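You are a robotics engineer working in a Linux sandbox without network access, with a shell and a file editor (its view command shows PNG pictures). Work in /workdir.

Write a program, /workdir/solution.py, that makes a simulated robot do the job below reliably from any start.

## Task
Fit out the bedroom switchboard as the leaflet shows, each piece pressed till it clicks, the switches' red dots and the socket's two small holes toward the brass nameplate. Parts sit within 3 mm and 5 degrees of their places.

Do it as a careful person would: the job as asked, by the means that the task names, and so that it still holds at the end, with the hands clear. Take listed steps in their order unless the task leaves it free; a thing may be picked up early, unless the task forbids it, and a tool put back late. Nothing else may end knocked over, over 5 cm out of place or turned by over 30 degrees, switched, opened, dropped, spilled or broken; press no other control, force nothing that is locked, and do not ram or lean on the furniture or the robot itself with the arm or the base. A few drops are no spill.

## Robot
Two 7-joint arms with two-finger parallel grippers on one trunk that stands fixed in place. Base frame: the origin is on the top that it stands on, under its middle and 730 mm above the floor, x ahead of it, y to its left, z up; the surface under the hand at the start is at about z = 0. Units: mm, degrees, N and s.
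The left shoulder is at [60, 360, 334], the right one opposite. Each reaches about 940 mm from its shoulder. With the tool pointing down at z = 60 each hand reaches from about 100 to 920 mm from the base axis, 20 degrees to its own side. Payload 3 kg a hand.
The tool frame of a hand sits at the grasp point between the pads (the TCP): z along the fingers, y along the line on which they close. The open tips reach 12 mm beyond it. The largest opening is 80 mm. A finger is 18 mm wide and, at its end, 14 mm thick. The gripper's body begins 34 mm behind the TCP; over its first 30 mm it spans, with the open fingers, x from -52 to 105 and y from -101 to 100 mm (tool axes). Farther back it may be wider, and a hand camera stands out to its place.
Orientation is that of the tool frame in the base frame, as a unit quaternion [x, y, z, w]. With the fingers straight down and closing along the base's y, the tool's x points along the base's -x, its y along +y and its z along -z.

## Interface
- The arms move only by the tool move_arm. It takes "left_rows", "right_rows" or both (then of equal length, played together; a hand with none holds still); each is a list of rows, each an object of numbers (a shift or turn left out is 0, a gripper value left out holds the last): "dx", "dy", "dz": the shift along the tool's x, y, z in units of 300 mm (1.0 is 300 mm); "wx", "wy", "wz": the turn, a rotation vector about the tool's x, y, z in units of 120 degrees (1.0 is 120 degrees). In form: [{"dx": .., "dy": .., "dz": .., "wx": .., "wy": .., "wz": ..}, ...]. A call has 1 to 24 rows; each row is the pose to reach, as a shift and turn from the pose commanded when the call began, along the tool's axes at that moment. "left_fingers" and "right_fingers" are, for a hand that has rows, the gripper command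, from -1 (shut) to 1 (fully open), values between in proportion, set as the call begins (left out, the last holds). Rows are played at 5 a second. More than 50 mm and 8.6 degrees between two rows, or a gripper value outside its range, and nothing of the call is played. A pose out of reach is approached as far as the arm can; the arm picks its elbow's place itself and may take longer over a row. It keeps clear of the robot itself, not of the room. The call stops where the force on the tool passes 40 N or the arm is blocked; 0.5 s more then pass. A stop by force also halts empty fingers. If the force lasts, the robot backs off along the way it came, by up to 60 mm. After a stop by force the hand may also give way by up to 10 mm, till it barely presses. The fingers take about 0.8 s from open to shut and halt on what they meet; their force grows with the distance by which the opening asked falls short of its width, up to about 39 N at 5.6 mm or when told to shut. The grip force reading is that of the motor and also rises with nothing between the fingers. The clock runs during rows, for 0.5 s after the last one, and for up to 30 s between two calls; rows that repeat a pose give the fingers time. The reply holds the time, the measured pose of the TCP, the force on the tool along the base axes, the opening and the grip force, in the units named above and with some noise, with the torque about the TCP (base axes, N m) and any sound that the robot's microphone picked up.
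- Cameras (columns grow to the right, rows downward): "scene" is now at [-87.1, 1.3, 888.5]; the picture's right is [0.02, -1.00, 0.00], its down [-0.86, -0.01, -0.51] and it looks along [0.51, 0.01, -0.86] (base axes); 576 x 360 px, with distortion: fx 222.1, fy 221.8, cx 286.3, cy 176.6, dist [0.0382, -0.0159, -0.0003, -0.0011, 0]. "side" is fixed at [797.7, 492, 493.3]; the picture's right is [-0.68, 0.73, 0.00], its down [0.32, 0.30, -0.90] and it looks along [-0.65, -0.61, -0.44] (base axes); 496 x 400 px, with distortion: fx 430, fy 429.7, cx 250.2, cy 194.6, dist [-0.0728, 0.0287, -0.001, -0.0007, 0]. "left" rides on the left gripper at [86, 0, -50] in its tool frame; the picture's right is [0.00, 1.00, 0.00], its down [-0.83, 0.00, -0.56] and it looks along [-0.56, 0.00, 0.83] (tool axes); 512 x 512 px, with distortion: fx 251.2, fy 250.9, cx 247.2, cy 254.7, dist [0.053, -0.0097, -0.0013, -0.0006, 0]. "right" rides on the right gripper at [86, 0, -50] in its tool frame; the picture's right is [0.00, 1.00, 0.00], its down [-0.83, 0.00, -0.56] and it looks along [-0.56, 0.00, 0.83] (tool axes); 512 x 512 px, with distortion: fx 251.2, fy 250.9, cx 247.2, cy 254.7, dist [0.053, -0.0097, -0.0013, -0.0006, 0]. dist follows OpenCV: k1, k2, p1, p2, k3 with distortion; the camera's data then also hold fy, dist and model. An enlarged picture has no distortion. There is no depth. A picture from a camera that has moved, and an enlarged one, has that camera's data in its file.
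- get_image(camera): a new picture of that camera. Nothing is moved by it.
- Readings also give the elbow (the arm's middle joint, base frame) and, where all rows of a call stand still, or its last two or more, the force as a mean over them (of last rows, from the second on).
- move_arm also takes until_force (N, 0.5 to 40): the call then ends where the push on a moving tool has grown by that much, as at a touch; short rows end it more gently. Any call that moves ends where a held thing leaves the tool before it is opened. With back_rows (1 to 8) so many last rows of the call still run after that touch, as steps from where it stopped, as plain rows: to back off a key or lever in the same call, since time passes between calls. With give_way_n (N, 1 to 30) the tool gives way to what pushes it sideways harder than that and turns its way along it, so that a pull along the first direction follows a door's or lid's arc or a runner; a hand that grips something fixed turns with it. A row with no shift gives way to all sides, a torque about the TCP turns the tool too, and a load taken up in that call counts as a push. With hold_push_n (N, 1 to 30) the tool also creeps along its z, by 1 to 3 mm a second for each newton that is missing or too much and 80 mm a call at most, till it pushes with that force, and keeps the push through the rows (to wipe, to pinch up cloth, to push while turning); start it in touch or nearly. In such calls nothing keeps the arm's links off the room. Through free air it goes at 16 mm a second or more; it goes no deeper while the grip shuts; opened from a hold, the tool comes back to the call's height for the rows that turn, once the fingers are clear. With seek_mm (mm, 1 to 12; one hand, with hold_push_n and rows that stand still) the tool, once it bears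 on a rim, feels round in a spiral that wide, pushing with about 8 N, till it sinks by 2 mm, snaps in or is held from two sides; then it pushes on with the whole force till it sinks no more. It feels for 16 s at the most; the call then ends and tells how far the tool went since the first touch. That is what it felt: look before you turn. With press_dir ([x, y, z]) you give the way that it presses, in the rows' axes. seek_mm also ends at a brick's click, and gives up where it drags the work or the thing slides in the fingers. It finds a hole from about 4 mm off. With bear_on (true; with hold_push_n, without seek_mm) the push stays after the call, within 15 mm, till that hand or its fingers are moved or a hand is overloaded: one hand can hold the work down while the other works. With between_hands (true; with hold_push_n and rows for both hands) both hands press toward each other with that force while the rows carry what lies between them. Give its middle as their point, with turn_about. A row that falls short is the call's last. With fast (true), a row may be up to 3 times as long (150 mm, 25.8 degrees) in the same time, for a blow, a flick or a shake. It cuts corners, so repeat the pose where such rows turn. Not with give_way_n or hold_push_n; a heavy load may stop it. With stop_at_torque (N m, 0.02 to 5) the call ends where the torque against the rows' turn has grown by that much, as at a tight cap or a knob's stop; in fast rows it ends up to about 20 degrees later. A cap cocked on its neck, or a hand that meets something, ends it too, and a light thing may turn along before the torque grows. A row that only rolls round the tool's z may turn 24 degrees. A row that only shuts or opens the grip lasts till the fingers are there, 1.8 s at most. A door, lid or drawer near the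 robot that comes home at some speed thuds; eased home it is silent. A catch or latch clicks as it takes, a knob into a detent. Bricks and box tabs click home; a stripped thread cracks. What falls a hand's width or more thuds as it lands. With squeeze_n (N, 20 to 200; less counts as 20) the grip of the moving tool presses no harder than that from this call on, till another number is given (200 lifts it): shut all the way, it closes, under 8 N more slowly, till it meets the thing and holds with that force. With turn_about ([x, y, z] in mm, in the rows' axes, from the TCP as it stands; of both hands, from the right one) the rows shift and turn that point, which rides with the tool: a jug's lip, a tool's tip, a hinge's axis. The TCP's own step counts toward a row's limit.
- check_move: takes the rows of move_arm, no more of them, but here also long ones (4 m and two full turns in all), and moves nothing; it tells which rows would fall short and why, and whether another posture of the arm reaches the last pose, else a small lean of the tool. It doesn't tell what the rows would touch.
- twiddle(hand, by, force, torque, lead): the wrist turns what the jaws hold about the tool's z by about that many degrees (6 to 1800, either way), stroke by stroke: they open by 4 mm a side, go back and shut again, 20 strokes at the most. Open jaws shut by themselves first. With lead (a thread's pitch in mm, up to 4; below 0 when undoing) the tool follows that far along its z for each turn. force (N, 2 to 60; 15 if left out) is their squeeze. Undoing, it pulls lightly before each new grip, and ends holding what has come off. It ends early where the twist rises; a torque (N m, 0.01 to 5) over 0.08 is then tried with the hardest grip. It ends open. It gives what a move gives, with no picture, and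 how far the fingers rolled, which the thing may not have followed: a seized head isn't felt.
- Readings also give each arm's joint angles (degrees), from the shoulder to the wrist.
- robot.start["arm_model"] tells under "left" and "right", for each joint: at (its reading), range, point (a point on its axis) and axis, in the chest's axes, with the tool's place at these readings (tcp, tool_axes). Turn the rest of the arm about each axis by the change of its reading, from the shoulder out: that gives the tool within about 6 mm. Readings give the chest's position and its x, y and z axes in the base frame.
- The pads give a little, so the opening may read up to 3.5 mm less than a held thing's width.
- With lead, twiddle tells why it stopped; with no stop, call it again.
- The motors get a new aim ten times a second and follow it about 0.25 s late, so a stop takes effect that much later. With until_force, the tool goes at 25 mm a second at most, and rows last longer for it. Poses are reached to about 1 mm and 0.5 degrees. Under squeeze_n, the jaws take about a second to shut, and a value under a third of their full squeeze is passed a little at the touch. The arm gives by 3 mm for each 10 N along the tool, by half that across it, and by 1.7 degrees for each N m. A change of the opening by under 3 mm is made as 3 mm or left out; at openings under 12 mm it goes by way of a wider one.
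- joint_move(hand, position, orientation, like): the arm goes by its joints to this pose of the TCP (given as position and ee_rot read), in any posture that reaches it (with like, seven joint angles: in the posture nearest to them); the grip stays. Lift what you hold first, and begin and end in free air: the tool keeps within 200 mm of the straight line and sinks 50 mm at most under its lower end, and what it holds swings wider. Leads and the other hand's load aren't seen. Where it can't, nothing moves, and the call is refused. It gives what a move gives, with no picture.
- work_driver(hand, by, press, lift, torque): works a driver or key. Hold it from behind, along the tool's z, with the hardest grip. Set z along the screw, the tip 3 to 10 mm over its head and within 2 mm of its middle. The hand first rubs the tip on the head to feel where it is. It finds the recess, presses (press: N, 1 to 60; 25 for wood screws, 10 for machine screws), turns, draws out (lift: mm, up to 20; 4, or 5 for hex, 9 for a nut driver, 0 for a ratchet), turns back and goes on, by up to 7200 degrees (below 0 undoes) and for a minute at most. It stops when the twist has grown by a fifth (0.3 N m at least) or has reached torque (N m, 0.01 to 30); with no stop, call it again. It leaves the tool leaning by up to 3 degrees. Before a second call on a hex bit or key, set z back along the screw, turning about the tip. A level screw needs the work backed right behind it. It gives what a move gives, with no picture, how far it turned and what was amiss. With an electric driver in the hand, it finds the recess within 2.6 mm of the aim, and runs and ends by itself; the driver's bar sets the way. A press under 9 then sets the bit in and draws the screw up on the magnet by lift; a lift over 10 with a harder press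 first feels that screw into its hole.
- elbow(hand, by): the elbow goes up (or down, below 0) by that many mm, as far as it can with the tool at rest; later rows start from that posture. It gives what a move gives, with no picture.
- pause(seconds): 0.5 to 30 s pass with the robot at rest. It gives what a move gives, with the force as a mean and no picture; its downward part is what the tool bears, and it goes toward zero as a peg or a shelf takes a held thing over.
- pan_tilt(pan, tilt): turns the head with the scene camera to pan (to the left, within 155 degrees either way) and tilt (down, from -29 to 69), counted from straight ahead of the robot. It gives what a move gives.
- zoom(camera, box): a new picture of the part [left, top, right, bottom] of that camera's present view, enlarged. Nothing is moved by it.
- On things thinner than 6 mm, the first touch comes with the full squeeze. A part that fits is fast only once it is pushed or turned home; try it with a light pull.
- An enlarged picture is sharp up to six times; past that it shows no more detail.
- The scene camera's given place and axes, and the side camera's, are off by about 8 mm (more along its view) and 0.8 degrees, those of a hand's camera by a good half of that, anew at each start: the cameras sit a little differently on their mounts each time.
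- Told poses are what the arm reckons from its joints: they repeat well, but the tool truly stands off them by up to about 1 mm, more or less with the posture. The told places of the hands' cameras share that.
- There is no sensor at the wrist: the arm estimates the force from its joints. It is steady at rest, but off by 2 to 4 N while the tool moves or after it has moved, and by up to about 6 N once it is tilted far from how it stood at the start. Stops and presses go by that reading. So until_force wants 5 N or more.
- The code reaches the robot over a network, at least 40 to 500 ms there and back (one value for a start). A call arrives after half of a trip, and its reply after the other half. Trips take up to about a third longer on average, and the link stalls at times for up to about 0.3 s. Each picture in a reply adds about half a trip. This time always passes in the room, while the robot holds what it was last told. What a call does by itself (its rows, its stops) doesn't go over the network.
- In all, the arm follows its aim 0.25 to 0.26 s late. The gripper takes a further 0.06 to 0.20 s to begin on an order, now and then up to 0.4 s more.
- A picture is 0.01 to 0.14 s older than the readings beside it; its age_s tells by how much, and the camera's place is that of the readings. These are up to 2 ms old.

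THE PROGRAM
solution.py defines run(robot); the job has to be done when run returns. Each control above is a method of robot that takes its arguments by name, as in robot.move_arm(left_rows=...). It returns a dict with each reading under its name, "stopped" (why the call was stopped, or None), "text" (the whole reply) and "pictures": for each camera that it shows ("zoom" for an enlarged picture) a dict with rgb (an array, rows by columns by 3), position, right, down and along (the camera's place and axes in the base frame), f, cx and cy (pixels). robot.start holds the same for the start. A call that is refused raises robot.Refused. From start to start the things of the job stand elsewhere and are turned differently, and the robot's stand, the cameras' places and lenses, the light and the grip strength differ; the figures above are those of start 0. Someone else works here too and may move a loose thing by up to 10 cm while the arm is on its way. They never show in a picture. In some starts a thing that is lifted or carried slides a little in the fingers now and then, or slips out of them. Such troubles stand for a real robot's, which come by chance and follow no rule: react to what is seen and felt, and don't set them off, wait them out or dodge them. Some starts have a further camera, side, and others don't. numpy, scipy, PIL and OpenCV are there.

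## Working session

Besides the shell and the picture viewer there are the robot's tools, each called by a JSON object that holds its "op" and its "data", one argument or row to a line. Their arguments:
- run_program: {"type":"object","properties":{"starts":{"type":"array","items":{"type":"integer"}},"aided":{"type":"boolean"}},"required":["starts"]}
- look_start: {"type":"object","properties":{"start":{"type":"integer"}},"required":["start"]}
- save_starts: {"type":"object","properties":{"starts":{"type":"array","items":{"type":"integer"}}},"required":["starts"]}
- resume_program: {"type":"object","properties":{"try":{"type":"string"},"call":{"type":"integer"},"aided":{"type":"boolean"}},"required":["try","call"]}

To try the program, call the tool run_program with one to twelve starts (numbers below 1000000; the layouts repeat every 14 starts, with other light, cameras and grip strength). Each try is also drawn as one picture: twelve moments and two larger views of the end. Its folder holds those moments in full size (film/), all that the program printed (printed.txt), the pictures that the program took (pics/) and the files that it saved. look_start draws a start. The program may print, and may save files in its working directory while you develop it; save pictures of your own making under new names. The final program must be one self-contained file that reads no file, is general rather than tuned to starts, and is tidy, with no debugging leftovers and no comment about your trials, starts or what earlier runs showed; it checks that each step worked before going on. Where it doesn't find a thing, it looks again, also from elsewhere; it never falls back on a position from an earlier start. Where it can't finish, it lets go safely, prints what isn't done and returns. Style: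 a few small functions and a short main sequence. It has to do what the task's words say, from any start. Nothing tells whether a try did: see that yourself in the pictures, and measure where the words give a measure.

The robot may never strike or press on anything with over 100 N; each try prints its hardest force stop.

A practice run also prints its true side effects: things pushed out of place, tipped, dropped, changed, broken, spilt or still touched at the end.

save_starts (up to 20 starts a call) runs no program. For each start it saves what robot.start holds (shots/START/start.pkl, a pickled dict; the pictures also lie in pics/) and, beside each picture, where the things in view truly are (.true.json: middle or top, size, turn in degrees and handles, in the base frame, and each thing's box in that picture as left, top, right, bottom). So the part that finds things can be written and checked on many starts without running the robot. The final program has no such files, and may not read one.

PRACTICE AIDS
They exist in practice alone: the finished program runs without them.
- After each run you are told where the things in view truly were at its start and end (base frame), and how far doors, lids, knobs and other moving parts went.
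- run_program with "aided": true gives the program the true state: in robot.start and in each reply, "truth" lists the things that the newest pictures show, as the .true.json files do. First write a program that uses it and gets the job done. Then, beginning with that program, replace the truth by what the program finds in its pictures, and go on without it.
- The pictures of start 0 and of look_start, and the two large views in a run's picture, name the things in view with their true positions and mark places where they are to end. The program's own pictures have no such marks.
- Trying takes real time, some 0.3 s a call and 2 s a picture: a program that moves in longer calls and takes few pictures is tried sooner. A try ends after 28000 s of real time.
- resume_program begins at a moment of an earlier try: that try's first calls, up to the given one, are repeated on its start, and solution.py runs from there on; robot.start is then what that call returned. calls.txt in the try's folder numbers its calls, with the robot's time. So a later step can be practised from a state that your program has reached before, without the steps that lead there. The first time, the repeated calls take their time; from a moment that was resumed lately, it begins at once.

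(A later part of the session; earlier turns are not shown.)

```bash
cd /workdir && cat src/c_vision.py
```

```text
# ---------------------------------------------------------------- seeing

def camera_pose(picture):
    axes = np.c_[picture["right"], picture["down"], picture["along"]]
    return rigid(Rotation.from_matrix(axes), picture["position"])


def tone(rgb):
    return np.sqrt(np.float32(rgb) / 255)


class View:
    """An undistorted picture, its camera, and the solids in the way (base frame)."""

    def __init__(self, picture, mount, hand):
        self.image = cv2.GaussianBlur(tone(picture["rgb"]), (0, 0), 1.0)
        self.f, self.centre = picture["f"], np.array([picture["cx"], picture["cy"]])
        self.told = camera_pose(picture)
        self.camera = self.told @ mount
        self.hand, self.blockers = hand, list(hand)

    def past(self, blockers, points):
        """The view with those of these blockers that may hide any of the points."""
        view, pixels = copy(self), self.pixels(points)
        low, high = pixels.min(0) - self.f / 10, pixels.max(0) + self.f / 10
        spans = {shape: self.pixels(shape.points) for shape in blockers if shape.planes is not None}
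        view.blockers = [shape for shape, span in spans.items() if all(span.min(0) < high) and all(span.max(0) > low)]
        return view

    def pixels(self, points, camera=None):
        seen = apply(inv(self.camera if camera is None else camera), points)
        return self.f * seen[..., :2] / np.maximum(seen[..., 2:], 5) + self.centre

    def on_level(self, pixel, z):
        ray = self.camera[:3, :3] @ np.r_[(pixel - self.centre) / self.f, 1]
        return self.camera[:3, 3] + ray * (z - self.camera[2, 3]) / ray[2]

    def sample(self, pixels):
        return cv2.remap(self.image, np.float32(pixels), None, cv2.INTER_LINEAR, borderMode=cv2.BORDER_REPLICATE)

    def inside(self, pixels):
        return ((pixels > 6) & (pixels < np.array(self.image.shape[1::-1]) - 7)).all(-1)

    def shows(self, points):
        """Which of the points are in the picture and behind none of the blockers?"""
        seen = self.inside(self.pixels(points))
        for shape in self.blockers:
            if shape.planes is not None:
                seen[seen] = ~hidden(points[seen], self.camera[:3, 3], shape.planes)
        return seen


def hidden(points, eye, planes):
    """Which of the points lie behind the convex solid, seen from the eye?"""
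    ends = points + unit(eye - points)
    a = planes[:, :3] @ eye + planes[:, 3] - 0.25
    b = ends @ planes[:, :3].T + planes[:, 3] - 0.25
    t = a / np.where(a == b, 1e-9, a - b)
    return np.where(a >= b, t, 0).max(1).clip(0) < np.where(a < b, t, 1).min(1).clip(max=1)


def rim(view, shape, T):
    """Evenly spaced points (thing's frame) on a shape's outline, with their outward normals."""
    ahead = apply(inv(view.camera) @ T, shape.points)[:, 2] - 15
    if ahead.max() < 5:
        return np.zeros((0, 3)), np.zeros((0, 2))
    a, b = np.nonzero((ahead[:, None] > 0) & (ahead < 0))
    t = (ahead[a] / (ahead[a] - ahead[b]))[:, None]
    points = np.vstack([shape.points[ahead > 0], shape.points[a] * (1 - t) + shape.points[b] * t])
    corners, depth = view.pixels(apply(T, points)), apply(inv(view.camera) @ T, points)[:, 2]
    a = cv2.convexHull(np.float32(corners), returnPoints=False)[:, 0]
    b = np.roll(a, -1)
    side = corners[b] - corners[a]
    length = norm(side, axis=1) + 1e-9
    run = np.r_[0, np.cumsum(length)]
    number = int(np.clip(run[-1] / 7, 16, 1500))
    along = (np.arange(number) + 0.5) * run[-1] / number
    k = np.searchsorted(run, along) - 1
    t = (along - run[k]) / length[k]
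    t = (t * depth[a[k]] / (t * depth[a[k]] + (1 - t) * depth[b[k]]))[:, None]
    return points[a[k]] * (1 - t) + points[b[k]] * t, side[k, ::-1] * (1, -1) / length[k, None]


def outline(view, shapes, T):
    """The visible outline: points (thing's frame), normals in the picture, and whose they are."""
    rims = [(*rim(view, shape, T), k) for k, shape in enumerate(shapes) if shape.weight]
    points, normals = (np.vstack([r[i] for r in rims]) for i in (0, 1))
    owner = np.concatenate([np.full(len(r[0]), r[2]) for r in rims])
    seen, eye = view.shows(apply(T, points)), (inv(T) @ view.camera)[:3, 3]
    for k, shape in enumerate(shapes):
        if shape.planes is not None:
            test = seen & (owner != k)
            seen[test] = ~hidden(points[test], eye, shape.planes)
    return points[seen], normals[seen], owner[seen]


@dataclass
class Match:
    """Points of an outline and the picture's edges next to them."""
    points: np.ndarray
    normals: np.ndarray
    owner: np.ndarray
    edges: np.ndarray
    weight: np.ndarray
    scale: float            # pixels per mm

    def gaps(self, view, T, camera=None):
        return ((view.pixels(apply(T, self.points), camera) - self.edges) * self.normals).sum(1) / self.scale


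def match(view, shapes, T, reach):
    """Find the best edge within `reach` mm across each point of the outline."""
    points, normals, owner = outline(view, shapes, T)
    if len(points) < 12:
        raise Setback("too little of the thing is in view")
    pixels = view.pixels(apply(T, points))
    scale = view.f / np.median(apply(inv(view.camera) @ T, points)[:, 2])
    span = max(3, int(reach * scale))
    steps = np.arange(-span - 2, span + 3)
    lines = pixels[:, None] + steps[:, None] * normals[:, None]
    profile = sum(view.sample(lines + k * normals[:, None, ::-1] * (1, -1)) for k in (-2, 0, 2)) / 3
    slope = profile[:, 2:] - profile[:, :-2]
    strength = norm(slope, axis=2)
    strength[np.array([s.shade for s in shapes])[owner, None] * slope.sum(2) > 0] *= 0.2
    before, at, after = strength[:, :-2], strength[:, 1:-1], strength[:, 2:]
    merit = (at >= np.maximum(np.maximum(before, after), 0.02)) * at / (at + 0.06)
    best = np.arange(len(points)), (merit * np.exp(-(steps[2:-2] / span) ** 2)).argmax(1)
    shift = (before - after)[best] / (2 * (before - 2 * at + after)[best] - 1e-9)
    edges = pixels + (steps[2:-2][best[1]] + shift.clip(-0.5, 0.5))[:, None] * normals
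    weight = merit[best] * np.array([s.weight for s in shapes])[owner]
    return Match(points, normals, owner, edges, weight, scale)


def tint_gap(seen, colour):
    """How far a good part of the seen tones is from a paint's hue, allowing for shadow and glare."""
    paints = tone((colour + np.outer((-0.12, 0, 0.15, 0.3, 0.5), np.subtract(255, colour))).clip(0))
    return np.quantile(norm(unit(seen)[:, None] - unit(paints), axis=2).min(1), 0.35)


def support(view, shapes, T):
    """From 0 to 1: how well the picture bears out the thing, each of its marks included."""
    m = match(view, shapes, T, 1.5)
    good = (m.weight > 0) & (abs(m.gaps(view, T)) < max(0.5, 1.2 / m.scale))
    inner = view.sample((m.edges - max(2, 1.3 * m.scale) * m.normals)[None])[0]
    scores = [good.mean()]
    for k, shape in enumerate(shapes):
        own = m.owner == k
        if shape.mark and own.sum() >= 8:
            scores += [good[own].mean() + 1.2 - shape.weight, 1.6 - 5 * tint_gap(inner[own], shape.colour)]
    return min(scores)


def exposed(view, shapes, T):
    """Is the thing within the picture, its marks mostly behind nothing else?"""
    marks = cloud([shape for shape in shapes if shape.mark], T)
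    return view.inside(view.pixels(cloud(shapes, T))).mean() > 0.9 and view.shows(marks).mean() > 0.6


def refine(view, shapes, guess, slack, axes, start):
    """Shift and turn the guess, by about `slack` along and about `axes`, till its outline meets the edges."""
    def moved(x):
        return axes @ twist(x * slack) @ inv(axes) @ guess

    x = start / slack
    for reach in np.geomspace(np.clip(slack[:3].max(), 1.5, 4), 0.8, 6):
        m = match(view, shapes, moved(x), reach)
        gaps = m.gaps(view, moved(x))
        rates = np.array([m.gaps(view, moved(x + nudge)) - gaps for nudge in 0.01 * np.eye(6)]) / 0.01
        step = np.zeros(6)
        for tolerance in reach / np.array([1, 2, 3, 4]):
            weight = m.weight ** 2 / (1 + ((gaps + step @ rates) / tolerance) ** 2)
            weight *= (1500 * m.scale / view.f) ** 2 / (weight.sum() + 1e-9)
            step = -np.linalg.solve(rates * weight @ rates.T + np.eye(6), rates * weight @ gaps + x)
        x = x + step
    return moved(x)


def fit(view, shapes, guess, slack, axes=None):
    """The best supported pose near the guess, and its support."""
    view, slack = view.past(view.blockers, cloud(shapes, guess)), np.array(slack, float)
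    axes = pose(*apply(guess, cloud(shapes).mean(0))) if axes is None else axes
    ladders = [5 * np.arange(-(size // 5), size // 5 + 1) for size in slack]
    best = guess, 0.0
    for start in sorted(product(*ladders), key=lambda start: norm(start / slack))[:49]:
        try:
            T = refine(view, shapes, guess, slack, axes, np.array(start))
            best = max(best, (T, support(view, shapes, T)), key=lambda found: found[1])
        except Setback:
            continue
        if best[1] > 0.88:
            break
    return best


def best_fit(view, shapes, guesses, variants, slack):
    """The best of the fits from several guesses, each in several variants; the first where they are as good."""
    best = None, -1
    for guess, variant in product(guesses, variants):
        found = fit(view, shapes, guess @ variant, slack)
        best = found if found[1] > best[1] + 0.03 else best
        if best[1] > 0.93:
            break
    return best


def traits(image):
    """Mostly hue, which shadows leave alone, and a little brightness."""
    length = norm(image, axis=2, keepdims=True) + 0.05
    return np.float32(np.dstack([image / length, 0.2 * length]))


def sketch(view, shapes, T, middle, ground, shrink):
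    """The thing as it would look round that pixel on a rim of ground, and the mask of what is drawn."""
    corners = [(view.pixels(apply(T, shape.points)) - middle) / shrink for shape in shapes]
    half = abs(np.vstack(corners)).max(0).astype(int) + 4
    size = 2 * half + 1
    paint, mask = np.full((*3 * size[::-1], 3), ground, np.uint8), np.zeros(size[::-1], np.uint8)
    eye = (inv(T) @ view.camera)[2, 3]
    for k in np.argsort([-abs(shape.points[:, 2].mean() - eye) for shape in shapes], kind="stable"):
        heights = apply(T, shapes[k].points)[:, 2]
        spots, top = np.int32(3 * (corners[k] + half + 0.5)), heights >= heights.max() - 6
        cv2.fillConvexPoly(mask, cv2.convexHull(spots // 3), 1)
        cv2.fillConvexPoly(paint, cv2.convexHull(spots), np.multiply(shapes[k].colour, 0.55))
        cv2.fillConvexPoly(paint, cv2.convexHull(spots[top]), shapes[k].colour)
    paint = cv2.GaussianBlur(cv2.resize(tone(paint), size, interpolation=cv2.INTER_AREA), (0, 0), 0.6)
    return traits(paint), np.float32(cv2.dilate(mask, np.ones((5, 5), np.uint8)))


def sightings(view, shapes, rest, ground, number, span):
    """The likeliest poses, with their scores, of a thing that lies as `rest` somewhere in the view."""
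    points = cloud(shapes, rest)
    middle = points.min(0) + np.ptp(points, axis=0) * (0.5, 0.5, 0.85)
    shrink, step = (4, 4) if np.ptp(points) > 150 else (max(2, round(view.f / 250)), 15)
    image = traits(cv2.resize(view.image, None, fx=1 / shrink, fy=1 / shrink, interpolation=cv2.INTER_AREA))
    pad, tile = 150, int(0.52 * view.f / shrink)
    scores, yaws = np.full(image.shape[:2], -1.0), np.zeros(image.shape[:2])
    image = cv2.copyMakeBorder(image, pad, pad, pad, pad, cv2.BORDER_REPLICATE)

    def placed(pixel, yaw):
        return pose(*view.on_level(pixel, middle[2]), yaw) @ pose(*-middle) @ rest

    for row, column, yaw in product(range(0, len(scores), tile), range(0, len(scores.T), tile), range(0, span, step)):
        best = scores[row:row + tile, column:column + tile]
        pixel = shrink * (np.array([column, row]) + np.array(best.shape[::-1]) / 2)
        paint, mask = sketch(view, shapes, placed(pixel, yaw), pixel, ground, shrink)
        top, left = np.array([row, column]) + pad - np.array(mask.shape) // 2
        crop = image[top:top + len(mask) + len(best) - 1, left:left + len(mask.T) + len(best.T) - 1]
        score = np.nan_to_num(cv2.matchTemplate(crop, paint, cv2.TM_CCOEFF_NORMED, mask=mask), posinf=0, neginf=0)
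        yaws[row:row + tile, column:column + tile][score > best] = yaw
        np.maximum(best, score, out=best)
    found = []
    for _ in range(number):
        row, column = np.unravel_index(scores.argmax(), scores.shape)
        found.append((scores[row, column], placed(shrink * np.array([column + 0.5, row + 0.5]) - 0.5, yaws[row, column])))
        cv2.circle(scores, (int(column), int(row)), 9, -1, -1)
    return found
```

```bash
cd /workdir && cat src/d_arm.py src/e_plan.py
```

```text
# ---------------------------------------------------------------- the arms

TRAVEL = 135                            # height of the grasp point on its way across the table
CAMERA = (86, 0, -50)                   # a hand camera's place in the tool's frame
PLAIN = [0, -20, 0, 145, 0, 55, 0]      # joint angles of an arm that holds its hand straight ahead


def hand_shapes(opening):
    tips = [block(18, 14, -11, 12, y=side * (opening / 2 + 7.5)) for side in (-1, 1)]
    roots = [np.vstack([block(19, 11, -11, -11, y=side * (opening / 2 + 9)),
                        block(22, 22, -45, -45, y=side * (opening / 2 + 20))]) for side in (-1, 1)]
    return [Shape(points, BLACK) for points in tips + roots + [block(64, 200, -100, -36.5)]]


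def upright(T):
    """The hand swung to point straight down from where its wrist is at T."""
    shift = -207 * T[:2, 2]
    return hand_pose(*T[:2, 3] + shift, max(T[2, 3], TRAVEL + 0.6 * norm(shift)), heading(T))


class Arm:
    def __init__(self, robot, side):
        self.robot, self.side, self.sign = robot, side, 1 if side == "left" else -1
        start = robot.start
        self.shoulder = np.add(start["chest position"], start["arm_model"][side]["point"][0])
        self.offset = np.eye(4)                             # from the told tool pose to where the camera puts it
        self.read(start)
        self.aim = self.at                                  # the pose last commanded
        self.lens = start["pictures"][side]
        self.eye = inv(self.at) @ camera_pose(self.lens)    # the camera in the tool's frame
        self.eye[:3, 3] = CAMERA
        self.mount = np.eye(4)                              # how the camera truly sits, from that
        self.fingers = 1.0                                  # the gripper command
        self.refused = []                                   # poses that turned out to be beyond it
        self.stopped = None                                 # why its last move was stopped
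        self.parked = self.clicked = self.calibrated = False

    def read(self, reply):
        self.at = self.offset @ rigid(Rotation.from_quat(reply[self.side + "_ee_rot"]), reply[self.side + "_position"])
        self.opening = reply[self.side + "_width"]
        self.force = np.array(reply[self.side + "_contact_force"])
        self.joints = np.array(reply[self.side + "_joint angles"])

    def rows(self, poses):
        steps = np.array([untwist(inv(self.aim) @ T) for T in poses])
        for before, turn in zip(steps[:, 3:], steps[1:, 3:]):
            if norm(turn - before) > 180:       # it goes on past half a turn
                turn -= 360 * unit(turn)
        steps /= np.repeat([300, 120], 3)
        return {self.side + "_rows": [dict(zip(("dx", "dy", "dz", "wx", "wy", "wz"), s.tolist())) for s in steps]}

    def play(self, poses, opening=None, **options):
        """Pass through these poses; True if nothing stopped the hand."""
        if opening is not None:
            self.fingers = float(np.clip(opening / 40 - 1, -1, 1))
        self.parked = False
        for leg in (poses[k:k + 24] for k in range(0, len(poses), 24)):
            reply = self.robot.move_arm(**self.rows(leg), **{self.side + "_fingers": self.fingers}, **options)
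            self.read(reply)
            self.stopped, heard = reply["stopped"], str(reply.get("heard"))
            self.clicked = (self.clicked or "snap" in heard or "click" in heard) and "pop" not in heard
            if self.stopped or "out of reach" in reply["text"] and not near(self.at, leg[-1], 3, 1.5):
                self.aim = self.at
                return False
            self.aim = leg[-1]
        return True

    def glide(self, poses, opening=None, **options):
        """The same with nothing to push against, so that the next move makes up for the arm's sag."""
        free = self.play(poses, opening, **options)
        self.aim = pose(*(self.at - self.aim)[:3, 3]) @ self.aim
        return free

    def swing(self, T):
        """The hand's heading from its arm's direction, within what the wrist can turn, and that direction."""
        out = T[:2, 3] - self.shoulder[:2]
        bearing = np.degrees(np.arctan2(out[1], out[0]))
        low = -226 if self.sign > 0 else -134
        return (heading(T) - bearing - low) % 360 + low, bearing

    def wrist(self, T):
        """The arm's level direction, and how far out along it and how far above the shoulder the wrist is."""
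        flange = T[:3, 3] - 207 * T[:3, 2] - self.shoulder
        out = unit(flange * (1, 1, 0))
        wrist = flange - 88 * unit(out - (out @ T[:3, 2]) * T[:3, 2])
        return out, wrist @ out, wrist[2]

    def reaches(self, T):
        """Is the pose within reach, short of where the fingers point along the forearm?"""
        out, far, high = self.wrist(T)
        outward = np.degrees(np.arcsin(T[:3, 2] @ out))
        return (far > 222 and np.hypot(far, high) < 690 and outward < max(2, 0.13 * (far - 330))
                and -190 < self.sign * self.swing(T)[0] < 100 and not any(near(T, R, 40, 10) for R in self.refused))

    def cramp(self, T):
        """By how much the arm is too folded, or its wrist too straight, to press without shaking."""
        out, far, _ = self.wrist(T)
        return max(0, 325 - far + 16 * max(0, np.degrees(np.arcsin(T[:3, 2] @ out))))

    def path(self, A, B, step=40):
        """Poses from A to B that keep the wrist off the shoulder and within its turn."""
        turn = sum(self.swing(B)) - sum(self.swing(A))
        rest = untwist(inv(A) @ pose(yaw=-turn) @ B)[3:]
        room = min(self.wrist(A)[1], self.wrist(B)[1], 230)

        def on_way(t):
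            T = pose(yaw=t * turn) @ A @ twist(np.r_[0, 0, 0, t * rest])
            T[:3, 3] = (1 - t) * A[:3, 3] + t * B[:3, 3]
            out, far, _ = self.wrist(T)
            return pose(*out * max(0, room - far)) @ T

        times = np.linspace(0, 1, 60)
        poses = [on_way(t) for t in times]
        gaps = [untwist(inv(P) @ Q) for P, Q in zip(poses, poses[1:])]
        run = np.cumsum([0] + [max(norm(g[:3]) / step, norm(g[3:]) / 7) for g in gaps])
        marks = np.linspace(0, run[-1], int(run[-1]) + 2)[1:-1]
        return [on_way(t) for t in np.interp(marks, run, times)] + [B]

    def way(self, A, B):
        """Up from A, across with the fingers straight down, and down to B."""
        up, over = (raised(T, max(0, TRAVEL - T[2, 3])) for T in (A, B))
        stops = [A, up, upright(up), upright(over), over, B]
        return sum((self.path(P, Q) for P, Q in zip(stops, stops[1:]) if not near(P, Q, 1, 1)), []) + [B]

    def manages(self, T):
        """Ask the robot whether the hand can travel to that pose; one that it can't is noted."""
        way = self.way(self.aim, T)
        poses = [way[k] for k in np.linspace(0, len(way) - 1, min(len(way), 24), dtype=int)]
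        if "fall short" in self.robot.check_move(**self.rows(poses))["text"]:
            self.refused.append(T)
            return False
        return True

    def travel(self, T, opening=None):
        if not self.glide(self.way(self.aim, T), opening) or not near(self.at, T, 12, 3):
            raise Setback(f"the {self.side} hand did not arrive ({self.stopped or 'out of reach'})")

    def feel(self, T, force=8, step=5):
        """Go straight to T, gently; False if the hand met something on the way."""
        return self.glide(self.path(self.aim, T, step) + [T], until_force=force)

    def settle(self, T):
        """Bring the hand to a pose close by, as exactly as it goes."""
        self.glide(self.path(self.aim, T, 4) + [T] * 2)
        for _ in range(4):
            if not near(self.at, T, 0.6, 0.3):
                self.glide([self.aim @ twist(untwist(inv(self.at) @ T) / 2)] * 2)

    def seek(self):
        """Feel round in a small spiral for the hole below."""
        self.glide([self.aim] * 2, hold_push_n=8, seek_mm=3, press_dir=(-self.aim[2, :3]).tolist())

    def straighten(self, anyway=False):
        """An arm that has got twisted goes up, and by its joints into a plain posture."""
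        if anyway or abs(self.joints[[2, 4]]).max() > 60:
            self.play(self.path(self.aim, raised(self.aim, 380 - self.aim[2, 3])))
            ahead = [self.shoulder[0] + 360, self.shoulder[1], 400]
            with suppress(self.robot.Refused):
                self.read(self.robot.joint_move(hand=self.side, position=ahead, orientation=[0, 1, 0, 0], like=PLAIN))
            self.aim = self.at

    def park(self):
        """Out to the side, away from the work."""
        if not self.parked:
            T = hand_pose(self.shoulder[0] + 200, self.shoulder[1] + self.sign * 330, 260, self.sign * 30)
            self.straighten()
            try:
                self.travel(T)
            except Setback:
                self.straighten(anyway=True)
                self.travel(T)
            self.parked = True

    def grip(self, opening):
        """Open the fingers that wide, or shut them on something."""
        if not any(self.play([self.aim] * 5, opening) and self.opening > opening - 3 for _ in range(3)):
            raise Setback(f"the {self.side} fingers are hindered")

    def look(self, points=None, margin=8):
        """A picture enlarged on these points (base frame), or all that the camera sees."""
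        size = np.array(self.lens["rgb"].shape[1::-1])
        low, high = np.zeros(2), size
        if points is not None:
            seen = apply(inv(self.at @ self.eye @ self.mount), points)
            pixels = self.lens["f"] * seen[:, :2] / seen[:, 2:].clip(20) + (self.lens["cx"], self.lens["cy"])
            pad = margin * self.lens["f"] / max(np.median(seen[:, 2]), 20)
            low, high = (pixels.min(0) - pad).clip(0, size), (pixels.max(0) + pad).clip(0, size)
        side = min(max(*(high - low), 86), *size)
        corner = ((low + high - side) / 2).clip(0, size - side)
        reply = self.robot.zoom(camera=self.side, box=np.r_[corner, corner + side].tolist())
        picture = reply["pictures"]["zoom"]
        shift = pose(*picture["position"] - apply(self.at, CAMERA))
        self.offset, self.at, self.aim = shift @ self.offset, shift @ self.at, shift @ self.aim
        return View(picture, self.mount, [s.moved(self.at) for s in hand_shapes(self.opening)])


# ---------------------------------------------------------------- planning

CELL = 2            # the table is mapped in square cells, rows along y and columns along x
PLAN = np.dstack(np.meshgrid(np.arange(-100, 800, CELL), np.arange(-800, 800, CELL)))


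def cells(points):
    return np.int32(np.round((points[:, :2] - PLAN[0, 0]) / CELL)).clip(0, np.array(PLAN.shape[1::-1]) - 1)


def under(heights, points):
    return heights[tuple(cells(points).T[::-1])]


def from_above(view):
    """The red, green and blue tones of the map's cells, zero where the view doesn't show them."""
    image = view.image.copy()
    for shape in view.blockers:
        corners = cv2.convexHull(np.int32(view.pixels(shape.points)))
        cv2.polylines(cv2.fillConvexPoly(image, corners, 0), [corners], True, 0, 21 if shape in view.hand else 5)
    pixels = view.pixels(np.dstack([PLAN, np.full(PLAN.shape[:2], 8)]))
    return cv2.remap(image, np.float32(pixels), None, cv2.INTER_NEAREST).transpose(2, 0, 1)


def leaflet_edge(red, green, blue):
    """For each row of the map, the x from which on the white leaflet covers the table."""
    white = (blue > 0.86 * red) & (green < 1.05 * red) & (PLAN[..., 0] > 420)
    paper = cv2.drawContours(np.zeros(red.shape, np.uint8), blobs(white, 3, 3000), -1, 1, -1)
    return median_filter(np.where(paper, PLAN[..., 0], 2000).min(1), 71)[:, None]


def ground_seen(view):
    """Heights of the trays (green, 8 mm thick) and of the leaflet (leaning back from its foot) in a view."""
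    red, green, blue = from_above(view)
    heights, edge = np.zeros(red.shape, np.float32), leaflet_edge(red, green, blue)
    for blob in blobs(green > 1.12 * red, 5, 3000):
        cv2.fillConvexPoly(heights, cv2.convexHull(blob), 8)
    leaflet = (PLAN[..., 0] >= edge) & (edge < np.sort(edge, 0)[35] + 45)
    return np.float32(np.where(leaflet, 10 + 1.5 * (PLAN[..., 0] - edge), heights))


def strays(view, ground):
    """The outlines (base frame) of colourless patches on the table and trays that no known thing accounts for."""
    red, green, blue = from_above(view)
    hue = (green - red) / (green + red + 0.02)
    table = (abs(PLAN - (370, 0)) < (290, 560)).all(2) & (norm(abs(PLAN) - (40, 360), axis=2) > 100)
    table &= (red > 0) & (ground <= 8) & (PLAN[..., 0] < leaflet_edge(red, green, blue) - 4)
    plain = abs(hue - np.median(hue[table & (hue < -0.03)]) - 0.09) < 0.045     # halfway from the wood to the mats
    found = blobs(plain & table, 5, 150)
    return [np.c_[PLAN[0, 0] + CELL * blob[:, 0], np.full(len(blob), 8)] for blob in found]


def blobs(mask, thinnest, least):
    mask = cv2.morphologyEx(np.uint8(mask), cv2.MORPH_CLOSE, np.ones((3, 3)))
    mask = cv2.morphologyEx(mask, cv2.MORPH_OPEN, np.ones((thinnest, thinnest)))
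    outlines = cv2.findContours(mask, cv2.RETR_EXTERNAL, cv2.CHAIN_APPROX_SIMPLE)[0]
    return [blob for blob in outlines if cv2.contourArea(blob) * CELL ** 2 > least]


def relief(heights, shapes):
    """The map of heights with these shapes on it."""
    for shape in shapes:
        patch = np.zeros_like(heights)
        cv2.fillConvexPoly(patch, cv2.convexHull(cells(shape.points)), shape.points[:, 2].max())
        heights = np.maximum(heights, patch)
    return cv2.dilate(heights, np.ones((3, 3)))


def lattice(*spans, pitch=5):
    return np.array(list(product(*(np.linspace(a, b, int((b - a) / pitch) + 2) for a, b in spans))))


FINGER = np.vstack([lattice((-9, 9), (0, 14), (-11, 12)), lattice((-11, 11), (4, 26), (-34, -11))])
BODY = np.vstack([lattice((-32, 32), (-101, 101), (-34, -34)), lattice((-32, 32), (-101, 101), (-100, -40), pitch=12),
                  lattice((-52, 105), (-22, 22), (-34, -34)), lattice((-52, 105), (-22, 22), (-75, -40), pitch=12),
                  lattice((-55, 55), (-55, 55), (-260, -110), pitch=25)])

# How a piece is held: its grip's middle, how low the finger tips may be at the seat, the width for each heading.
WIDE, NARROW = {0: 45, 90: 45, 180: 45, 270: 45}, {0: 45, 90: 22.3, 180: 45, 270: 22.3}
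HANDLES = {"socket": (26, 22, WIDE), "regulator": (26, 22, WIDE), "indicator": (26, 22, NARROW),
           "bell": (26, 22, NARROW), "switch": (26, 22, NARROW), "frame": (4.5, 1.8, {0: 60, 180: 60}),
           "knob": (8, 2.5, dict.fromkeys(range(0, 360, 30), 29.7)),
           "light": (26, 24, {0: 24.2, 90: 36.2, 180: 24.2, 270: 36.2})}
# The cost of holding a piece off its middle, toward the camera: that is how an end of the frame comes into view.
SHIFTS = {"frame": {28: 0, 50: 2, 0: 4}, "socket": {0: 0, 12: 3, -12: 3}, "regulator": {0: 0, 12: 3, -12: 3}}
LEANS = {"switch": 15, "knob": 30, "light": 55}     # how far the hand may lean as it seats a piece (else 22.5)
SPARE = 14                                          # how much wider than a piece the fingers open


@dataclass(eq=False)
class Grip:
    arm: Arm
    tool: np.ndarray        # the tool's pose in the piece's frame
    width: float
    cost: float
    seating: float = None   # the further cost of seating the piece with it; None where that can't be
    rough: bool = False     # the piece turns as the fingers shut, so it can only be shifted


@dataclass(eq=False)
class Place:
    pose: np.ndarray
    cost: float = 0
    is_seat: bool = False


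def grips(kind, arms):
    (height, floor, widths), shifts = HANDLES[kind], SHIFTS.get(kind, {0: 0})
    found = []
    for arm, yaw, lean, shift in product(arms, widths, np.arange(-180, 180, 7.5), shifts):
        frame = pose(yaw=yaw) @ hand_pose(-shift, 0, height, 0, lean)
        cost = shifts[shift] + (widths[yaw] < 25) * (9 if kind == "light" else 1)
        for back in (4, 9, 13):
            found.append(Grip(arm, frame @ pose(z=-back), widths[yaw], cost + 0.2 * (back - 4)))
        if abs(lean) < 56:
            back = 12 + (floor - height + 9 * abs(np.sin(np.radians(lean)))) / np.cos(np.radians(lean))
            seating = (lean / 15) ** 2 if abs(lean) <= LEANS.get(kind, 22.5) else None
            found.append(Grip(arm, frame @ pose(z=-back), widths[yaw], cost + 0.3, seating))
    return found


def rough_grips(kind, T, arms):
    """Grips from any side on a piece that lies at T; those that would squeeze its face come last."""
    found = []
    for yaw, lean, roll, dz in product(range(0, 360, 15), range(-54, 55, 18), (0, -10, 10), (4, 10)):
        tool = inv(T) @ raised(hand_pose(*apply(T, middle(kind)), yaw, lean), dz) @ twist([0, 0, 0, roll, 0, 0])
        across = cloud(SHAPES[kind], inv(tool))[:, 1]
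        width, tool = np.ptp(across), tool @ pose(y=(across.min() + across.max()) / 2)
        cost = 50 + (width + abs(roll) + dz) / 4 + 30 * tool[2, 1] ** 2
        found += [Grip(arm, tool, width, cost, rough=True) for arm in arms if width + SPARE < 80]
    return found


def workable(grip, place, shapes, heights, arms):
    """Can the hand hold the piece at that place and open there, touching nothing else?"""
    tool = place.pose @ grip.tool
    if not grip.arm.reaches(tool):
        return False
    finger = FINGER + (0, (grip.width + SPARE) / 2, 0)
    fingers, body = apply(tool, np.vstack([finger, finger * (1, -1, 1)])), apply(tool, BODY)
    if (fingers[:, 2] < under(heights, fingers) + 1).any() or (body[:, 2] < under(heights, body) + 5).any():
        return False
    for arm in arms:
        if norm(body[:, :2] - arm.shoulder[:2], axis=1).min() < (92 if arm is grip.arm else 125):
            return False
    own = apply(inv(place.pose), body)
    return not any((own @ s.planes[:, :3].T + s.planes[:, 3] < 2).all(1).any() for s in shapes if s.planes is not None)


def route(start, goals, stopovers, choices, shapes, heights, arms):
    """The cheapest chain of place, grip, place, ... from the start to a goal, and its cost."""
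    order, reached = count(), set()
    queue = [(0, next(order), [Place(start)])]
    while queue and goals:
        cost, _, chain = heappop(queue)
        last = chain[-1]
        pair = chain[-2:] if isinstance(last, Place) else chain[:-3:-1]
        if last in reached or len(chain) > 1 and not workable(*pair, shapes, heights, arms):
            continue
        reached.add(last)
        if last in goals:
            return cost, chain
        for step in choices if isinstance(last, Place) else goals + stopovers:
            grip, place = (step, last) if isinstance(last, Place) else (last, step)
            steep = -place.pose[2, :3] @ grip.tool[:3, 2]
            level = abs(place.pose[2, :3] @ grip.tool[:3, 1]) < (0.2 if len(chain) > 1 else 0.4)
            if step not in reached and level and steep > 0.53 and not (place.is_seat and grip.seating is None):
                extra = step.cost + 10 * (1 - steep)
                if place.is_seat:
                    extra += grip.seating + grip.arm.cramp(place.pose @ grip.tool) / 3
                heappush(queue, (cost + extra, next(order), chain + [step]))
    return np.inf, None
```

```bash
cd /workdir && cat src/f_job.py
```

```text
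# ---------------------------------------------------------------- the job

# From where the table is looked over: the two trays first.
LOOKOUTS = ((370, 290), (380, -360), (370, -30), (300, 120), (300, -180), (420, 480), (420, -520))


@dataclass(eq=False)
class Piece:
    kind: str
    pose: np.ndarray

    def stands(self):
        return tilt(self.pose) < 6

    def distance(self, other):
        return norm(apply(self.pose, middle(self.kind)) - apply(other.pose, middle(other.kind)))


@dataclass
class Load:
    """What a hand holds."""
    kind: str
    grip: Grip
    pose: np.ndarray        # the piece in the tool's frame
    origin: np.ndarray      # where it last lay, or is being put down

    def tool_for(self, T):
        return T @ inv(self.pose)

    def where(self):
        return self.grip.arm.at @ self.pose

    def above(self, T):
        return (self.where() - T)[2, 3]


class Job:
    def __init__(self, robot):
        self.arms = [Arm(robot, "left"), Arm(robot, "right")]
        self.grips = {kind: grips(kind, self.arms) for kind in SHAPES}
        self.ground = np.zeros(PLAN.shape[:2], np.float32)
        self.board = None       # the switchboard's pose
        self.loose = []         # the pieces that have been found and not yet fitted
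        self.done = 0           # how many of STEPS are done
        self.load = None        # what a hand holds
        self.surveys = 0        # how often the table has been looked over
        self.sure = False       # whether things lie as they were last seen

    def use(self, arm):
        for other in self.arms:
            if other is not arm:
                other.park()
        arm.straighten()
        return arm

    def scene(self, without=None):
        """The shapes of the board and of the loose pieces, in the base frame."""
        things = [(SHAPES[piece.kind], piece.pose) for piece in self.loose if piece is not without]
        return [shape.moved(T) for shapes, T in things + [(board_shapes(self.done), self.board)] for shape in shapes]

    # ------------------------------------------------------------ finding things

    def lookout(self, x, y):
        """A wide view from above, each survey from a little elsewhere."""
        arm, aside = self.use(self.arms[int(y < -100)]), (-1, 0, 1)[self.surveys % 3]
        arm.travel(hand_pose(x, y + 45 * aside, 250, 15 * aside, 20), 80)
        return arm, arm.look()

    def look(self, arm, points, margin, without=None):
        """A close view, in which the things already found hide what lies behind them."""
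        view = arm.look(points, margin)
        view.blockers += self.scene(without)
        return view

    def find_board(self):
        shapes = board_shapes(self.done)
        for x, y in ((370, -30), (340, 110), (340, -170), (430, -30)):
            arm, view = self.lookout(x, y)
            slack, sure = (6, 6, 4, 1, 1, 2), 0
            if self.board is not None:
                T, sure = fit(view, shapes, self.board, slack)
            if sure < 0.85:
                guesses = [T for _, T in sightings(view, shapes, pose(), WOOD, 3, 360)]
                T, sure = best_fit(view, shapes, guesses, turns(0, 180), slack)
                T, sure = best_fit(arm.look(cloud(shapes, T)), shapes, [T], turns(0, 180), slack)
            if sure > 0.7:
                self.board = pose(*T[:2, 3], 0, heading(T))
                return view
        raise Setback("the switchboard was not found")

    def calibrate(self, arm):
        """Work out how the hand's camera sits from views of the board with the hand turned."""
        shapes, seen = board_shapes(self.done), []

        def misfit(x):
            T = pose(x[6], x[7], 0, x[8])
            gaps = [m.weight * m.gaps(view, T, view.told @ twist(x[:6])) for view, m in seen]
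            return np.concatenate(gaps + [0.1 * x[:3], 0.5 * x[3:6]])

        x = np.r_[np.zeros(6), self.board[:2, 3], heading(self.board)]
        self.use(arm)
        for ahead, z, yaw, lean in ((130, 200, 0, 20), (70, 160, 55, 0), (50, 150, 115, 0), (50, 150, 180, 0)):
            arm.travel(hand_pose(self.board[0, 3] + ahead, self.board[1, 3], z, -arm.sign * yaw, lean), 80)
            view = arm.look(cloud(shapes, self.board), 15)
            T, sure = fit(view, shapes, self.board, (15, 15, 4, 1, 1, 2))
            if sure > 0.8:
                seen.append((view, match(view, shapes, T, 1)))
                x = least_squares(misfit, x, loss="soft_l1", f_scale=0.3).x
                arm.mount, self.board = twist(x[:6]), pose(x[6], x[7], 0, x[8])
        if len(seen) < 3 or np.median(abs(misfit(x))) > 0.25:
            arm.mount = np.eye(4)
            raise Setback(f"the {arm.side} camera could not be calibrated")
        arm.calibrated = True

    def missing(self, kind):
        return sum(k == kind for k, _ in STEPS[self.done:]) - sum(piece.kind == kind for piece in self.loose)

    def is_new(self, piece):
        known = self.loose + [Piece(kind, self.board @ seat) for kind, seat in STEPS[:self.done]]
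        return all(piece.distance(other) > 18 for other in known if (other.kind == "frame") == (piece.kind == "frame"))

    def note(self, found, least=0.68):
        """Of these pieces, with how sure each is, keep the surest that are missing; upright ones are surer."""
        for sure, piece in sorted(found, key=lambda option: -option[0] - 0.05 * option[1].stands()):
            if sure > least and self.missing(piece.kind) and self.is_new(piece):
                piece.pose = raised(piece.pose, max(0, -cloud(SHAPES[piece.kind], piece.pose)[:, 2].min()))
                self.loose.append(piece)

    def untried(self, view, kind, guesses):
        return [T for T in guesses if self.is_new(Piece(kind, T)) and exposed(view, SHAPES[kind], T)]

    def confirm(self, arm, view, kind, guesses, sway, floor=-12):
        """Look closely at the guesses that the view bears out best."""
        shapes, slack = SHAPES[kind], (3, 3, 2 + sway, sway, sway, 6)
        slides = sorted(range(-36, 37, 6), key=abs) if kind == "frame" else [0]
        fits = [best_fit(view, shapes, [T @ pose(x) for x in slides], ALIKE[kind], slack)
                for T in self.untried(view, kind, guesses)]
        found = []
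        for T, sure in sorted(fits, key=lambda option: -option[1])[:self.missing(kind) + 3]:
            if sure > 0.45 and sum(surety > 0.85 for surety, _ in found) < self.missing(kind):
                close = self.look(arm, cloud(shapes, T), 12)
                T, sure = best_fit(close, shapes, [T], ALIKE[kind], slack)
                if exposed(close, shapes, T) and cloud(shapes, T)[:, 2].min() > floor:
                    found.append((sure, Piece(kind, T)))
        self.note(found)

    def identify(self, arm, points, level, ground):
        """How each missing small piece would best fit what lies at these points, any way up."""
        view, found = self.look(arm, points, 25), []
        for kind in filter(self.missing, SMALL):
            shapes, lies = SHAPES[kind], [raised(rest, level) for rest in rests(kind)]
            seen = [option for lie in lies for option in sightings(view, shapes, lie, ground, 2, 360)]
            guesses = self.untried(view, kind, [T for _, T in sorted(seen, key=lambda option: -option[0])])
            fits = [best_fit(view, shapes, [T], ALIKE[kind], (4, 4, 4, 4, 4, 4)) for T in guesses[:5]]
            fits.sort(key=lambda option: -option[1])
            if fits and 0.35 < fits[0][1] < 0.85:       # it may lean on something
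                fits += [fit(view, shapes, T, (4, 4, 4, 15, 15, 4)) for T, _ in fits[:2]]
            found += [(sure, Piece(kind, T)) for T, sure in fits if exposed(view, shapes, T)]
        return found

    def search_standing(self, arm, view, earlier):
        """Look for the pieces where they stood before; the first time, as they are laid out on the trays."""
        for kind in filter(self.missing, SHAPES):
            guesses = [piece.pose for piece in earlier if piece.kind == kind and piece.stands()]
            if not earlier:
                lie = pose(z=8 + STAND.get(kind, 0))
                seen = sightings(view, SHAPES[kind], lie, MAT, self.missing(kind) + 3, 180)
                guesses = [T for score, T in seen if score > 0.35]
            self.confirm(arm, view, kind, guesses, 1)

    def search_strayed(self, arm, view):
        """Look for pieces that have been moved or have fallen."""
        for level, ground in ((14, MAT), (2, WOOD)):
            if self.missing("frame"):
                seen = sightings(view, SHAPES["frame"], pose(z=level), ground, 4, 180)
                self.confirm(arm, view, "frame", [T for _, T in seen], 4)
        known = None
        while known != len(self.loose) and any(map(self.missing, SMALL)):
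            known, view.blockers, found = len(self.loose), view.hand + self.scene(), []
            for points in strays(view, self.ground):
                on_tray = under(self.ground, points).mean() > 4
                found += self.identify(arm, points, *((8, MAT) if on_tray else (0, WOOD)))
            self.note(found)

    def search_board(self, arm, view):
        """Look for pieces that have come to lie in the next seat or elsewhere on the switchboard."""
        kind, seat = STEPS[self.done]
        if self.missing(kind):
            seats = [raised(self.board @ seat, dz) for dz in range(0, ENTRY.get(kind, 20) + 1, 5)]
            self.confirm(arm, view, kind, seats, 2, seat[2, 3] - 3)
        for (level, ground), x in product(((55, CREAM), (18, MAHOGANY)), (-90, 0, 90)):
            if any(map(self.missing, SMALL)):
                points = apply(self.board, block(70, 90, level, level + 20, x))
                self.note(self.identify(arm, points, level, ground), 0.8)

    def sweep(self, places, search, *more, least=0):
        """Search from these places in turn, while anything is missing."""
        for k, place in enumerate(places):
            if k < least or any(map(self.missing, SHAPES)):
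                arm, view = self.lookout(*place)
                view.blockers += self.scene()
                self.ground = np.maximum(self.ground, ground_seen(view))
                search(arm, view, *more)

    def survey(self):
        """Find the board and the pieces that are still to be fitted."""
        self.surveys += 1
        self.let_go()
        for arm in self.arms[::-1]:
            arm.refused.clear()
            if not arm.calibrated:
                self.find_board()
                self.calibrate(arm)
        self.ground = ground_seen(self.find_board())
        earlier, self.loose = self.loose, []
        self.sweep(LOOKOUTS[:3], self.search_standing, earlier, least=2)
        lost = [piece.pose[:2, 3] + (60, 0) for piece in earlier if self.is_new(piece)]
        nearest = sorted(LOOKOUTS, key=lambda place: min((norm(place - spot) for spot in lost), default=0))
        self.sweep(nearest, self.search_strayed)
        self.sweep([self.board[:2, 3] + (90, 0)], self.search_board)
        self.sure = True

    # ------------------------------------------------------------ choosing a move

    def spots(self, kind, lie, heights, cost):
        """Free, flat places in front of the board where a piece that lies so may be set down."""
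        found, points = [], cloud(SHAPES[kind], lie)
        footprint = lattice(*zip(points.min(0)[:2] - 12, points.max(0)[:2] + 12), (0, 0))
        for x, y, turn in product((310, 345, 380), range(-240, 300, 60), (0, 90, 180, 270)):
            T = pose(x, y, 0, heading(self.board) + turn)
            below = under(heights, apply(T, footprint))
            if np.ptp(below) == 0 and below[0] <= (8 if y > 0 else 0):      # the right tray has holders on it
                found.append(Place(raised(T, below[0]) @ lie, cost + abs(x - 345) / 70 + abs(y - self.board[1, 3]) / 200))
        return found

    def aims(self, piece, seats, heights):
        """Goals, stopovers and grips: to a seat, else more nearly upright, else into the open; without seats, away."""
        kind, exact = piece.kind, self.grips[piece.kind]
        lies = [rest @ turn for rest in rests(kind) for turn in turns(0, 180)]
        lie = max(lies, key=lambda T: T[2, :3] @ piece.pose[2, :3])
        spots = [] if kind == "light" and tilt(lie) == 0 else self.spots(kind, lie, heights, 7)
        if not seats:
            yield [spot for spot in spots if piece.distance(Piece(kind, spot.pose)) > 150], spots, exact
            return
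        if tilt(lie) < 45 or kind == "light":
            yield seats, spots, exact
        lies = [grounded(kind, Rotation.from_euler(axis, sign * angle, degrees=True))
                for angle, axis, sign in product(np.arange(0, tilt(lie) - 50, 7.5), "xy", (1, -1))]
        yield [spot for T in lies for spot in self.spots(kind, T, heights, 20 + tilt(T) / 2)], spots, exact
        yield spots, [], rough_grips(kind, piece.pose, self.arms)

    def plan(self, piece, seats=None):
        """The cost and the first move of the best that can be done with a piece."""
        heights = relief(self.ground, self.scene(piece))
        for goals, stopovers, choices in self.aims(piece, seats, heights):
            cost, chain = route(piece.pose, goals, stopovers, choices, SHAPES[piece.kind], heights, self.arms)
            if chain:
                return cost, (piece, chain[1], chain[2])
        return np.inf, None

    def next_move(self):
        """The piece to take, the grip, and the place to bring it to."""
        kind, seat = STEPS[self.done]
        seats = [Place(self.board @ seat @ turn, 0, True) for turn in SAME[kind]]
        wanted = [piece for piece in self.loose if piece.kind == kind]
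        wanted = [piece for piece in wanted if apply(piece.pose, middle(kind))[2] > 47] or wanted   # on the board
        if not wanted:
            raise Setback(f"no {kind} was found")
        for piece in wanted:
            if norm((piece.pose - seats[0].pose)[:3, 3]) < 3:       # it is in, so it is pressed but never pulled
                seats = [Place(piece.pose, 0, True) for seat in seats if near(piece.pose, seat.pose, 3, 10)]
                if not seats:
                    raise Setback(f"the {kind} sits the wrong way round")
        _, move = min((self.plan(piece, seats) for piece in wanted), key=lambda option: option[0])
        gaps = {other: min(other.distance(piece) for piece in wanted) for other in self.loose}
        for neighbour in sorted(gaps, key=gaps.get):
            if move is None and 0 < gaps[neighbour] < 110:
                _, move = self.plan(neighbour)
        if move is None:
            raise Setback(f"no hand can get at the {kind}")
        return move

    def advance(self):
        """Make one move; a grip that fails is less likely to be chosen again."""
        piece, grip, place = self.next_move()
        try:
            if self.pick(piece, grip, place):
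                (self.insert if place.is_seat else self.set_down)(place.pose)
        except Setback:
            for other in self.grips[piece.kind]:
                other.cost += 1.5 * (other.arm is grip.arm and near(other.tool, grip.tool, 10, 20))
            raise

    # ------------------------------------------------------------ handling

    def pick(self, piece, grip, place):
        """Take the piece up; False if the move has to be planned anew, being out of reach or the piece elsewhere."""
        arm, shapes, planned = self.use(grip.arm), SHAPES[piece.kind], piece.pose
        arm.clicked, sway = False, 0.5 if tilt(planned) < 3 else 3
        if not arm.manages(planned @ grip.tool):
            return False
        arm.travel(raised(planned @ grip.tool, 65), grip.width + SPARE)
        if not arm.manages(place.pose @ grip.tool):
            return False
        for height, slack in ((65, (6, 6, 4, sway, sway, 4)), (7, (2, 2, 3, sway, sway, 2))):
            if height < 65 and not arm.feel(raised(piece.pose @ grip.tool, height)):
                raise Setback(f"the hand met something on its way down to the {piece.kind}")
            view = self.look(arm, cloud(shapes, piece.pose), 12, piece)
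            piece.pose, sure = best_fit(view, shapes, [piece.pose], ALIKE[piece.kind], slack)
            if sure < 0.6:
                raise Setback(f"the {piece.kind} is not where it was")
            if not near(piece.pose, planned, 15, 15):
                return False
        if not arm.feel(piece.pose @ grip.tool):
            raise Setback(f"the hand met something beside the {piece.kind}")
        if not near(arm.at, piece.pose @ grip.tool, 1.2, 1):
            arm.settle(piece.pose @ grip.tool)
        held = inv(arm.at) @ piece.pose
        self.load = Load(piece.kind, grip, pose(y=-(held @ grip.tool)[1, 3]) @ held, piece.pose)
        self.loose.remove(piece)
        arm.refused.clear()
        arm.grip(0)
        self.check_load(self.look(arm, cloud(shapes, piece.pose), 10), (1, 1, 1, 1, 0.5, 2))
        return True

    def check_load(self, view, slack=(1, 0.3, 1, 0.3, 1, 0.3)):
        """See how the piece sits in the fingers now."""
        load, arm = self.load, self.load.grip.arm
        if arm.opening < 10 or abs(arm.opening + 1 - load.grip.width) > 4 and not load.grip.rough:
            raise Setback(f"the {load.kind} is not between the fingers")
        if load.grip.rough:
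            return
        T, sure = fit(view, SHAPES[load.kind], load.where(), slack, arm.at)
        if sure < 0.8:
            slid, surer = fit(view, SHAPES[load.kind], load.where(), (10, 0.5, 10, 0.5, 10, 0.5), arm.at)
            if surer > sure + 0.1 and near(slid, load.where(), 18, 18):
                T, sure = slid, surer
        if sure < 0.5:
            raise Setback(f"the {load.kind} does not sit in the fingers as it should")
        load.pose = inv(arm.at) @ T
        if not near(load.pose, inv(load.grip.tool), 8, 12):
            raise Setback(f"the {load.kind} has slid too far in the fingers")

    def check_board(self, view, seat, shapes, slack):
        """See where the switchboard is now, past these shapes; gives the seat's pose."""
        view = copy(view)
        view.blockers = view.hand + shapes
        T, sure = fit(view, board_shapes(self.done), self.board, slack, self.board @ seat)
        if sure < 0.6:
            raise Setback("the switchboard is not where it was")
        self.board = T
        return T @ seat

    def release(self):
        """Stop pushing first, or the hand would lunge as the fingers open; then let go and draw back."""
        load, arm = self.load, self.load.grip.arm
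        arm.play([raised(arm.aim, max(0, (arm.at - arm.aim)[2, 3]))])
        arm.grip(min(max(arm.opening, load.grip.width) + SPARE, 80))
        self.load = None
        self.loose.append(Piece(load.kind, load.origin))
        arm.glide(arm.path(arm.aim, raised(arm.aim, 45), 12))
        return self.loose[-1]

    def set_down(self, T):
        load, arm = self.load, self.load.grip.arm
        arm.travel(load.tool_for(raised(T, 45)))
        load.origin = T
        self.check_load(arm.look(cloud(SHAPES[load.kind], load.where()), 10))
        if arm.feel(load.tool_for(raised(T, 4))):
            arm.feel(load.tool_for(raised(T, -4)), 6, 1.5)
        self.release()
        self.sure = not load.grip.rough and any(abs(tilt(T) - tilt(rest)) < 1 for rest in rests(load.kind))

    def line_up(self, seat, slack):
        """One picture of the held piece and the board below it; gives the seat's pose."""
        load, held = self.load, SHAPES[self.load.kind]
        view = self.look(load.grip.arm, np.vstack([cloud(held, load.where()), cloud(held, self.board @ seat)]), 22)
        self.check_load(view)
        return self.check_board(view, seat, [shape.moved(load.where()) for shape in held], slack)

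    def insert(self, T):
        load, arm = self.load, self.load.grip.arm
        seat, entry = inv(self.board) @ T, ENTRY.get(load.kind, 20)
        if near(load.where(), T, entry - 3, 4):
            return self.press(seat)
        arm.travel(load.tool_for(raised(T, 90 - T[2, 3])))
        T = self.line_up(seat, (5, 5, 2, 0.3, 0.3, 1.5))
        for _ in range(4):
            arm.glide(arm.path(arm.aim, load.tool_for(raised(T, max(entry + 5, load.above(T)))), 5))
            arm.feel(load.tool_for(raised(T, entry + 4)))
            T = self.line_up(seat, (2, 2, 1, 0.3, 0.3, 1))
            arm.settle(load.tool_for(raised(T, entry + 2)))
            for force in (10, 14):
                if not arm.clicked and load.above(T) > entry - 3:
                    arm.feel(raised(arm.aim, 2.5 - load.above(T)), force, 2)
            if not arm.clicked and load.above(T) > entry - 3 and load.kind in ENTRY:
                arm.seek()
            if arm.clicked or load.above(T) < entry - 3:
                return self.press(seat)
        raise Setback(f"the {load.kind} would not go in")

    def press(self, seat):
        """Push till the piece clicks, let go, and see that it sits."""
        load, arm, shapes = self.load, self.load.grip.arm, SHAPES[self.load.kind]
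        T, free = self.board @ seat, True
        while free and not arm.clicked and (arm.aim @ load.pose)[2, 3] > T[2, 3] - 18:
            free = arm.play([raised(arm.aim, -dz) for dz in (1, 2, 2)])
        if free and not arm.clicked and arm.force[2] < 10:
            raise Setback(f"the {load.kind} met no seat")
        load.origin = load.where()
        self.board = pose(*(load.origin - T)[:2, 3]) @ self.board       # it may have been dragged along
        T = self.board @ seat
        piece = self.release()
        view = self.look(arm, cloud(shapes, T), 25, piece)
        T = self.check_board(view, seat, [shape.moved(T) for shape in shapes], (10, 10, 1, 0.3, 0.3, 2))
        seen, sure = max((fit(view, shapes, T, (1, 1, z, 1, 1, 1)) for z in (0.5, 3)), key=lambda option: option[1])
        proud = (seen - T)[2, 3]
        heard = arm.clicked and sure > 0.45 and (proud < 2.5 or sure < 0.75)
        if not (heard or not free and sure > 0.6 and proud < 0.8):      # no click: it may have clicked before
            raise Setback(f"the {load.kind} did not click home")
        self.loose.remove(piece)
        self.done += 1

    def let_go(self):
        """Put back whatever a hand still holds, or else down where it is, and take both hands aside."""
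        load = self.load
        if load is not None:
            arm = load.grip.arm
            if arm.opening > 5 and not near(load.where(), load.origin, 5, 5):
                with suppress(Setback):
                    arm.travel(load.tool_for(raised(load.origin, 25)))
                arm.feel(raised(arm.aim, 10 - arm.aim[2, 3]), 6, 2)
            self.release()
        for arm in self.arms:
            arm.park()


def carry_out_step(job, setbacks):
    """Fit the next piece, looking the table over anew after each setback; False if that can't be done."""
    step, surveys = job.done, job.surveys
    for _ in range(40):
        try:
            if not job.sure:
                job.survey()
            job.advance()
        except setbacks as setback:
            print(f"Setback: {setback}.")
            job.sure = False
        if job.done > step or job.surveys > surveys + 9:
            break
    return job.done > step


def run(robot):
    job, setbacks = Job(robot), (Setback, robot.Refused)
    for arm in job.arms:
        arm.play(arm.path(arm.aim, raised(arm.aim, 50)))
    for _ in STEPS:
        if not carry_out_step(job, setbacks):
            break
    with suppress(*setbacks):
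        job.let_go()
    left = [kind for kind, _ in STEPS[job.done:]]
    print(f"Not fitted: {', '.join(left)}." if left else "The switchboard is fitted out.")
```

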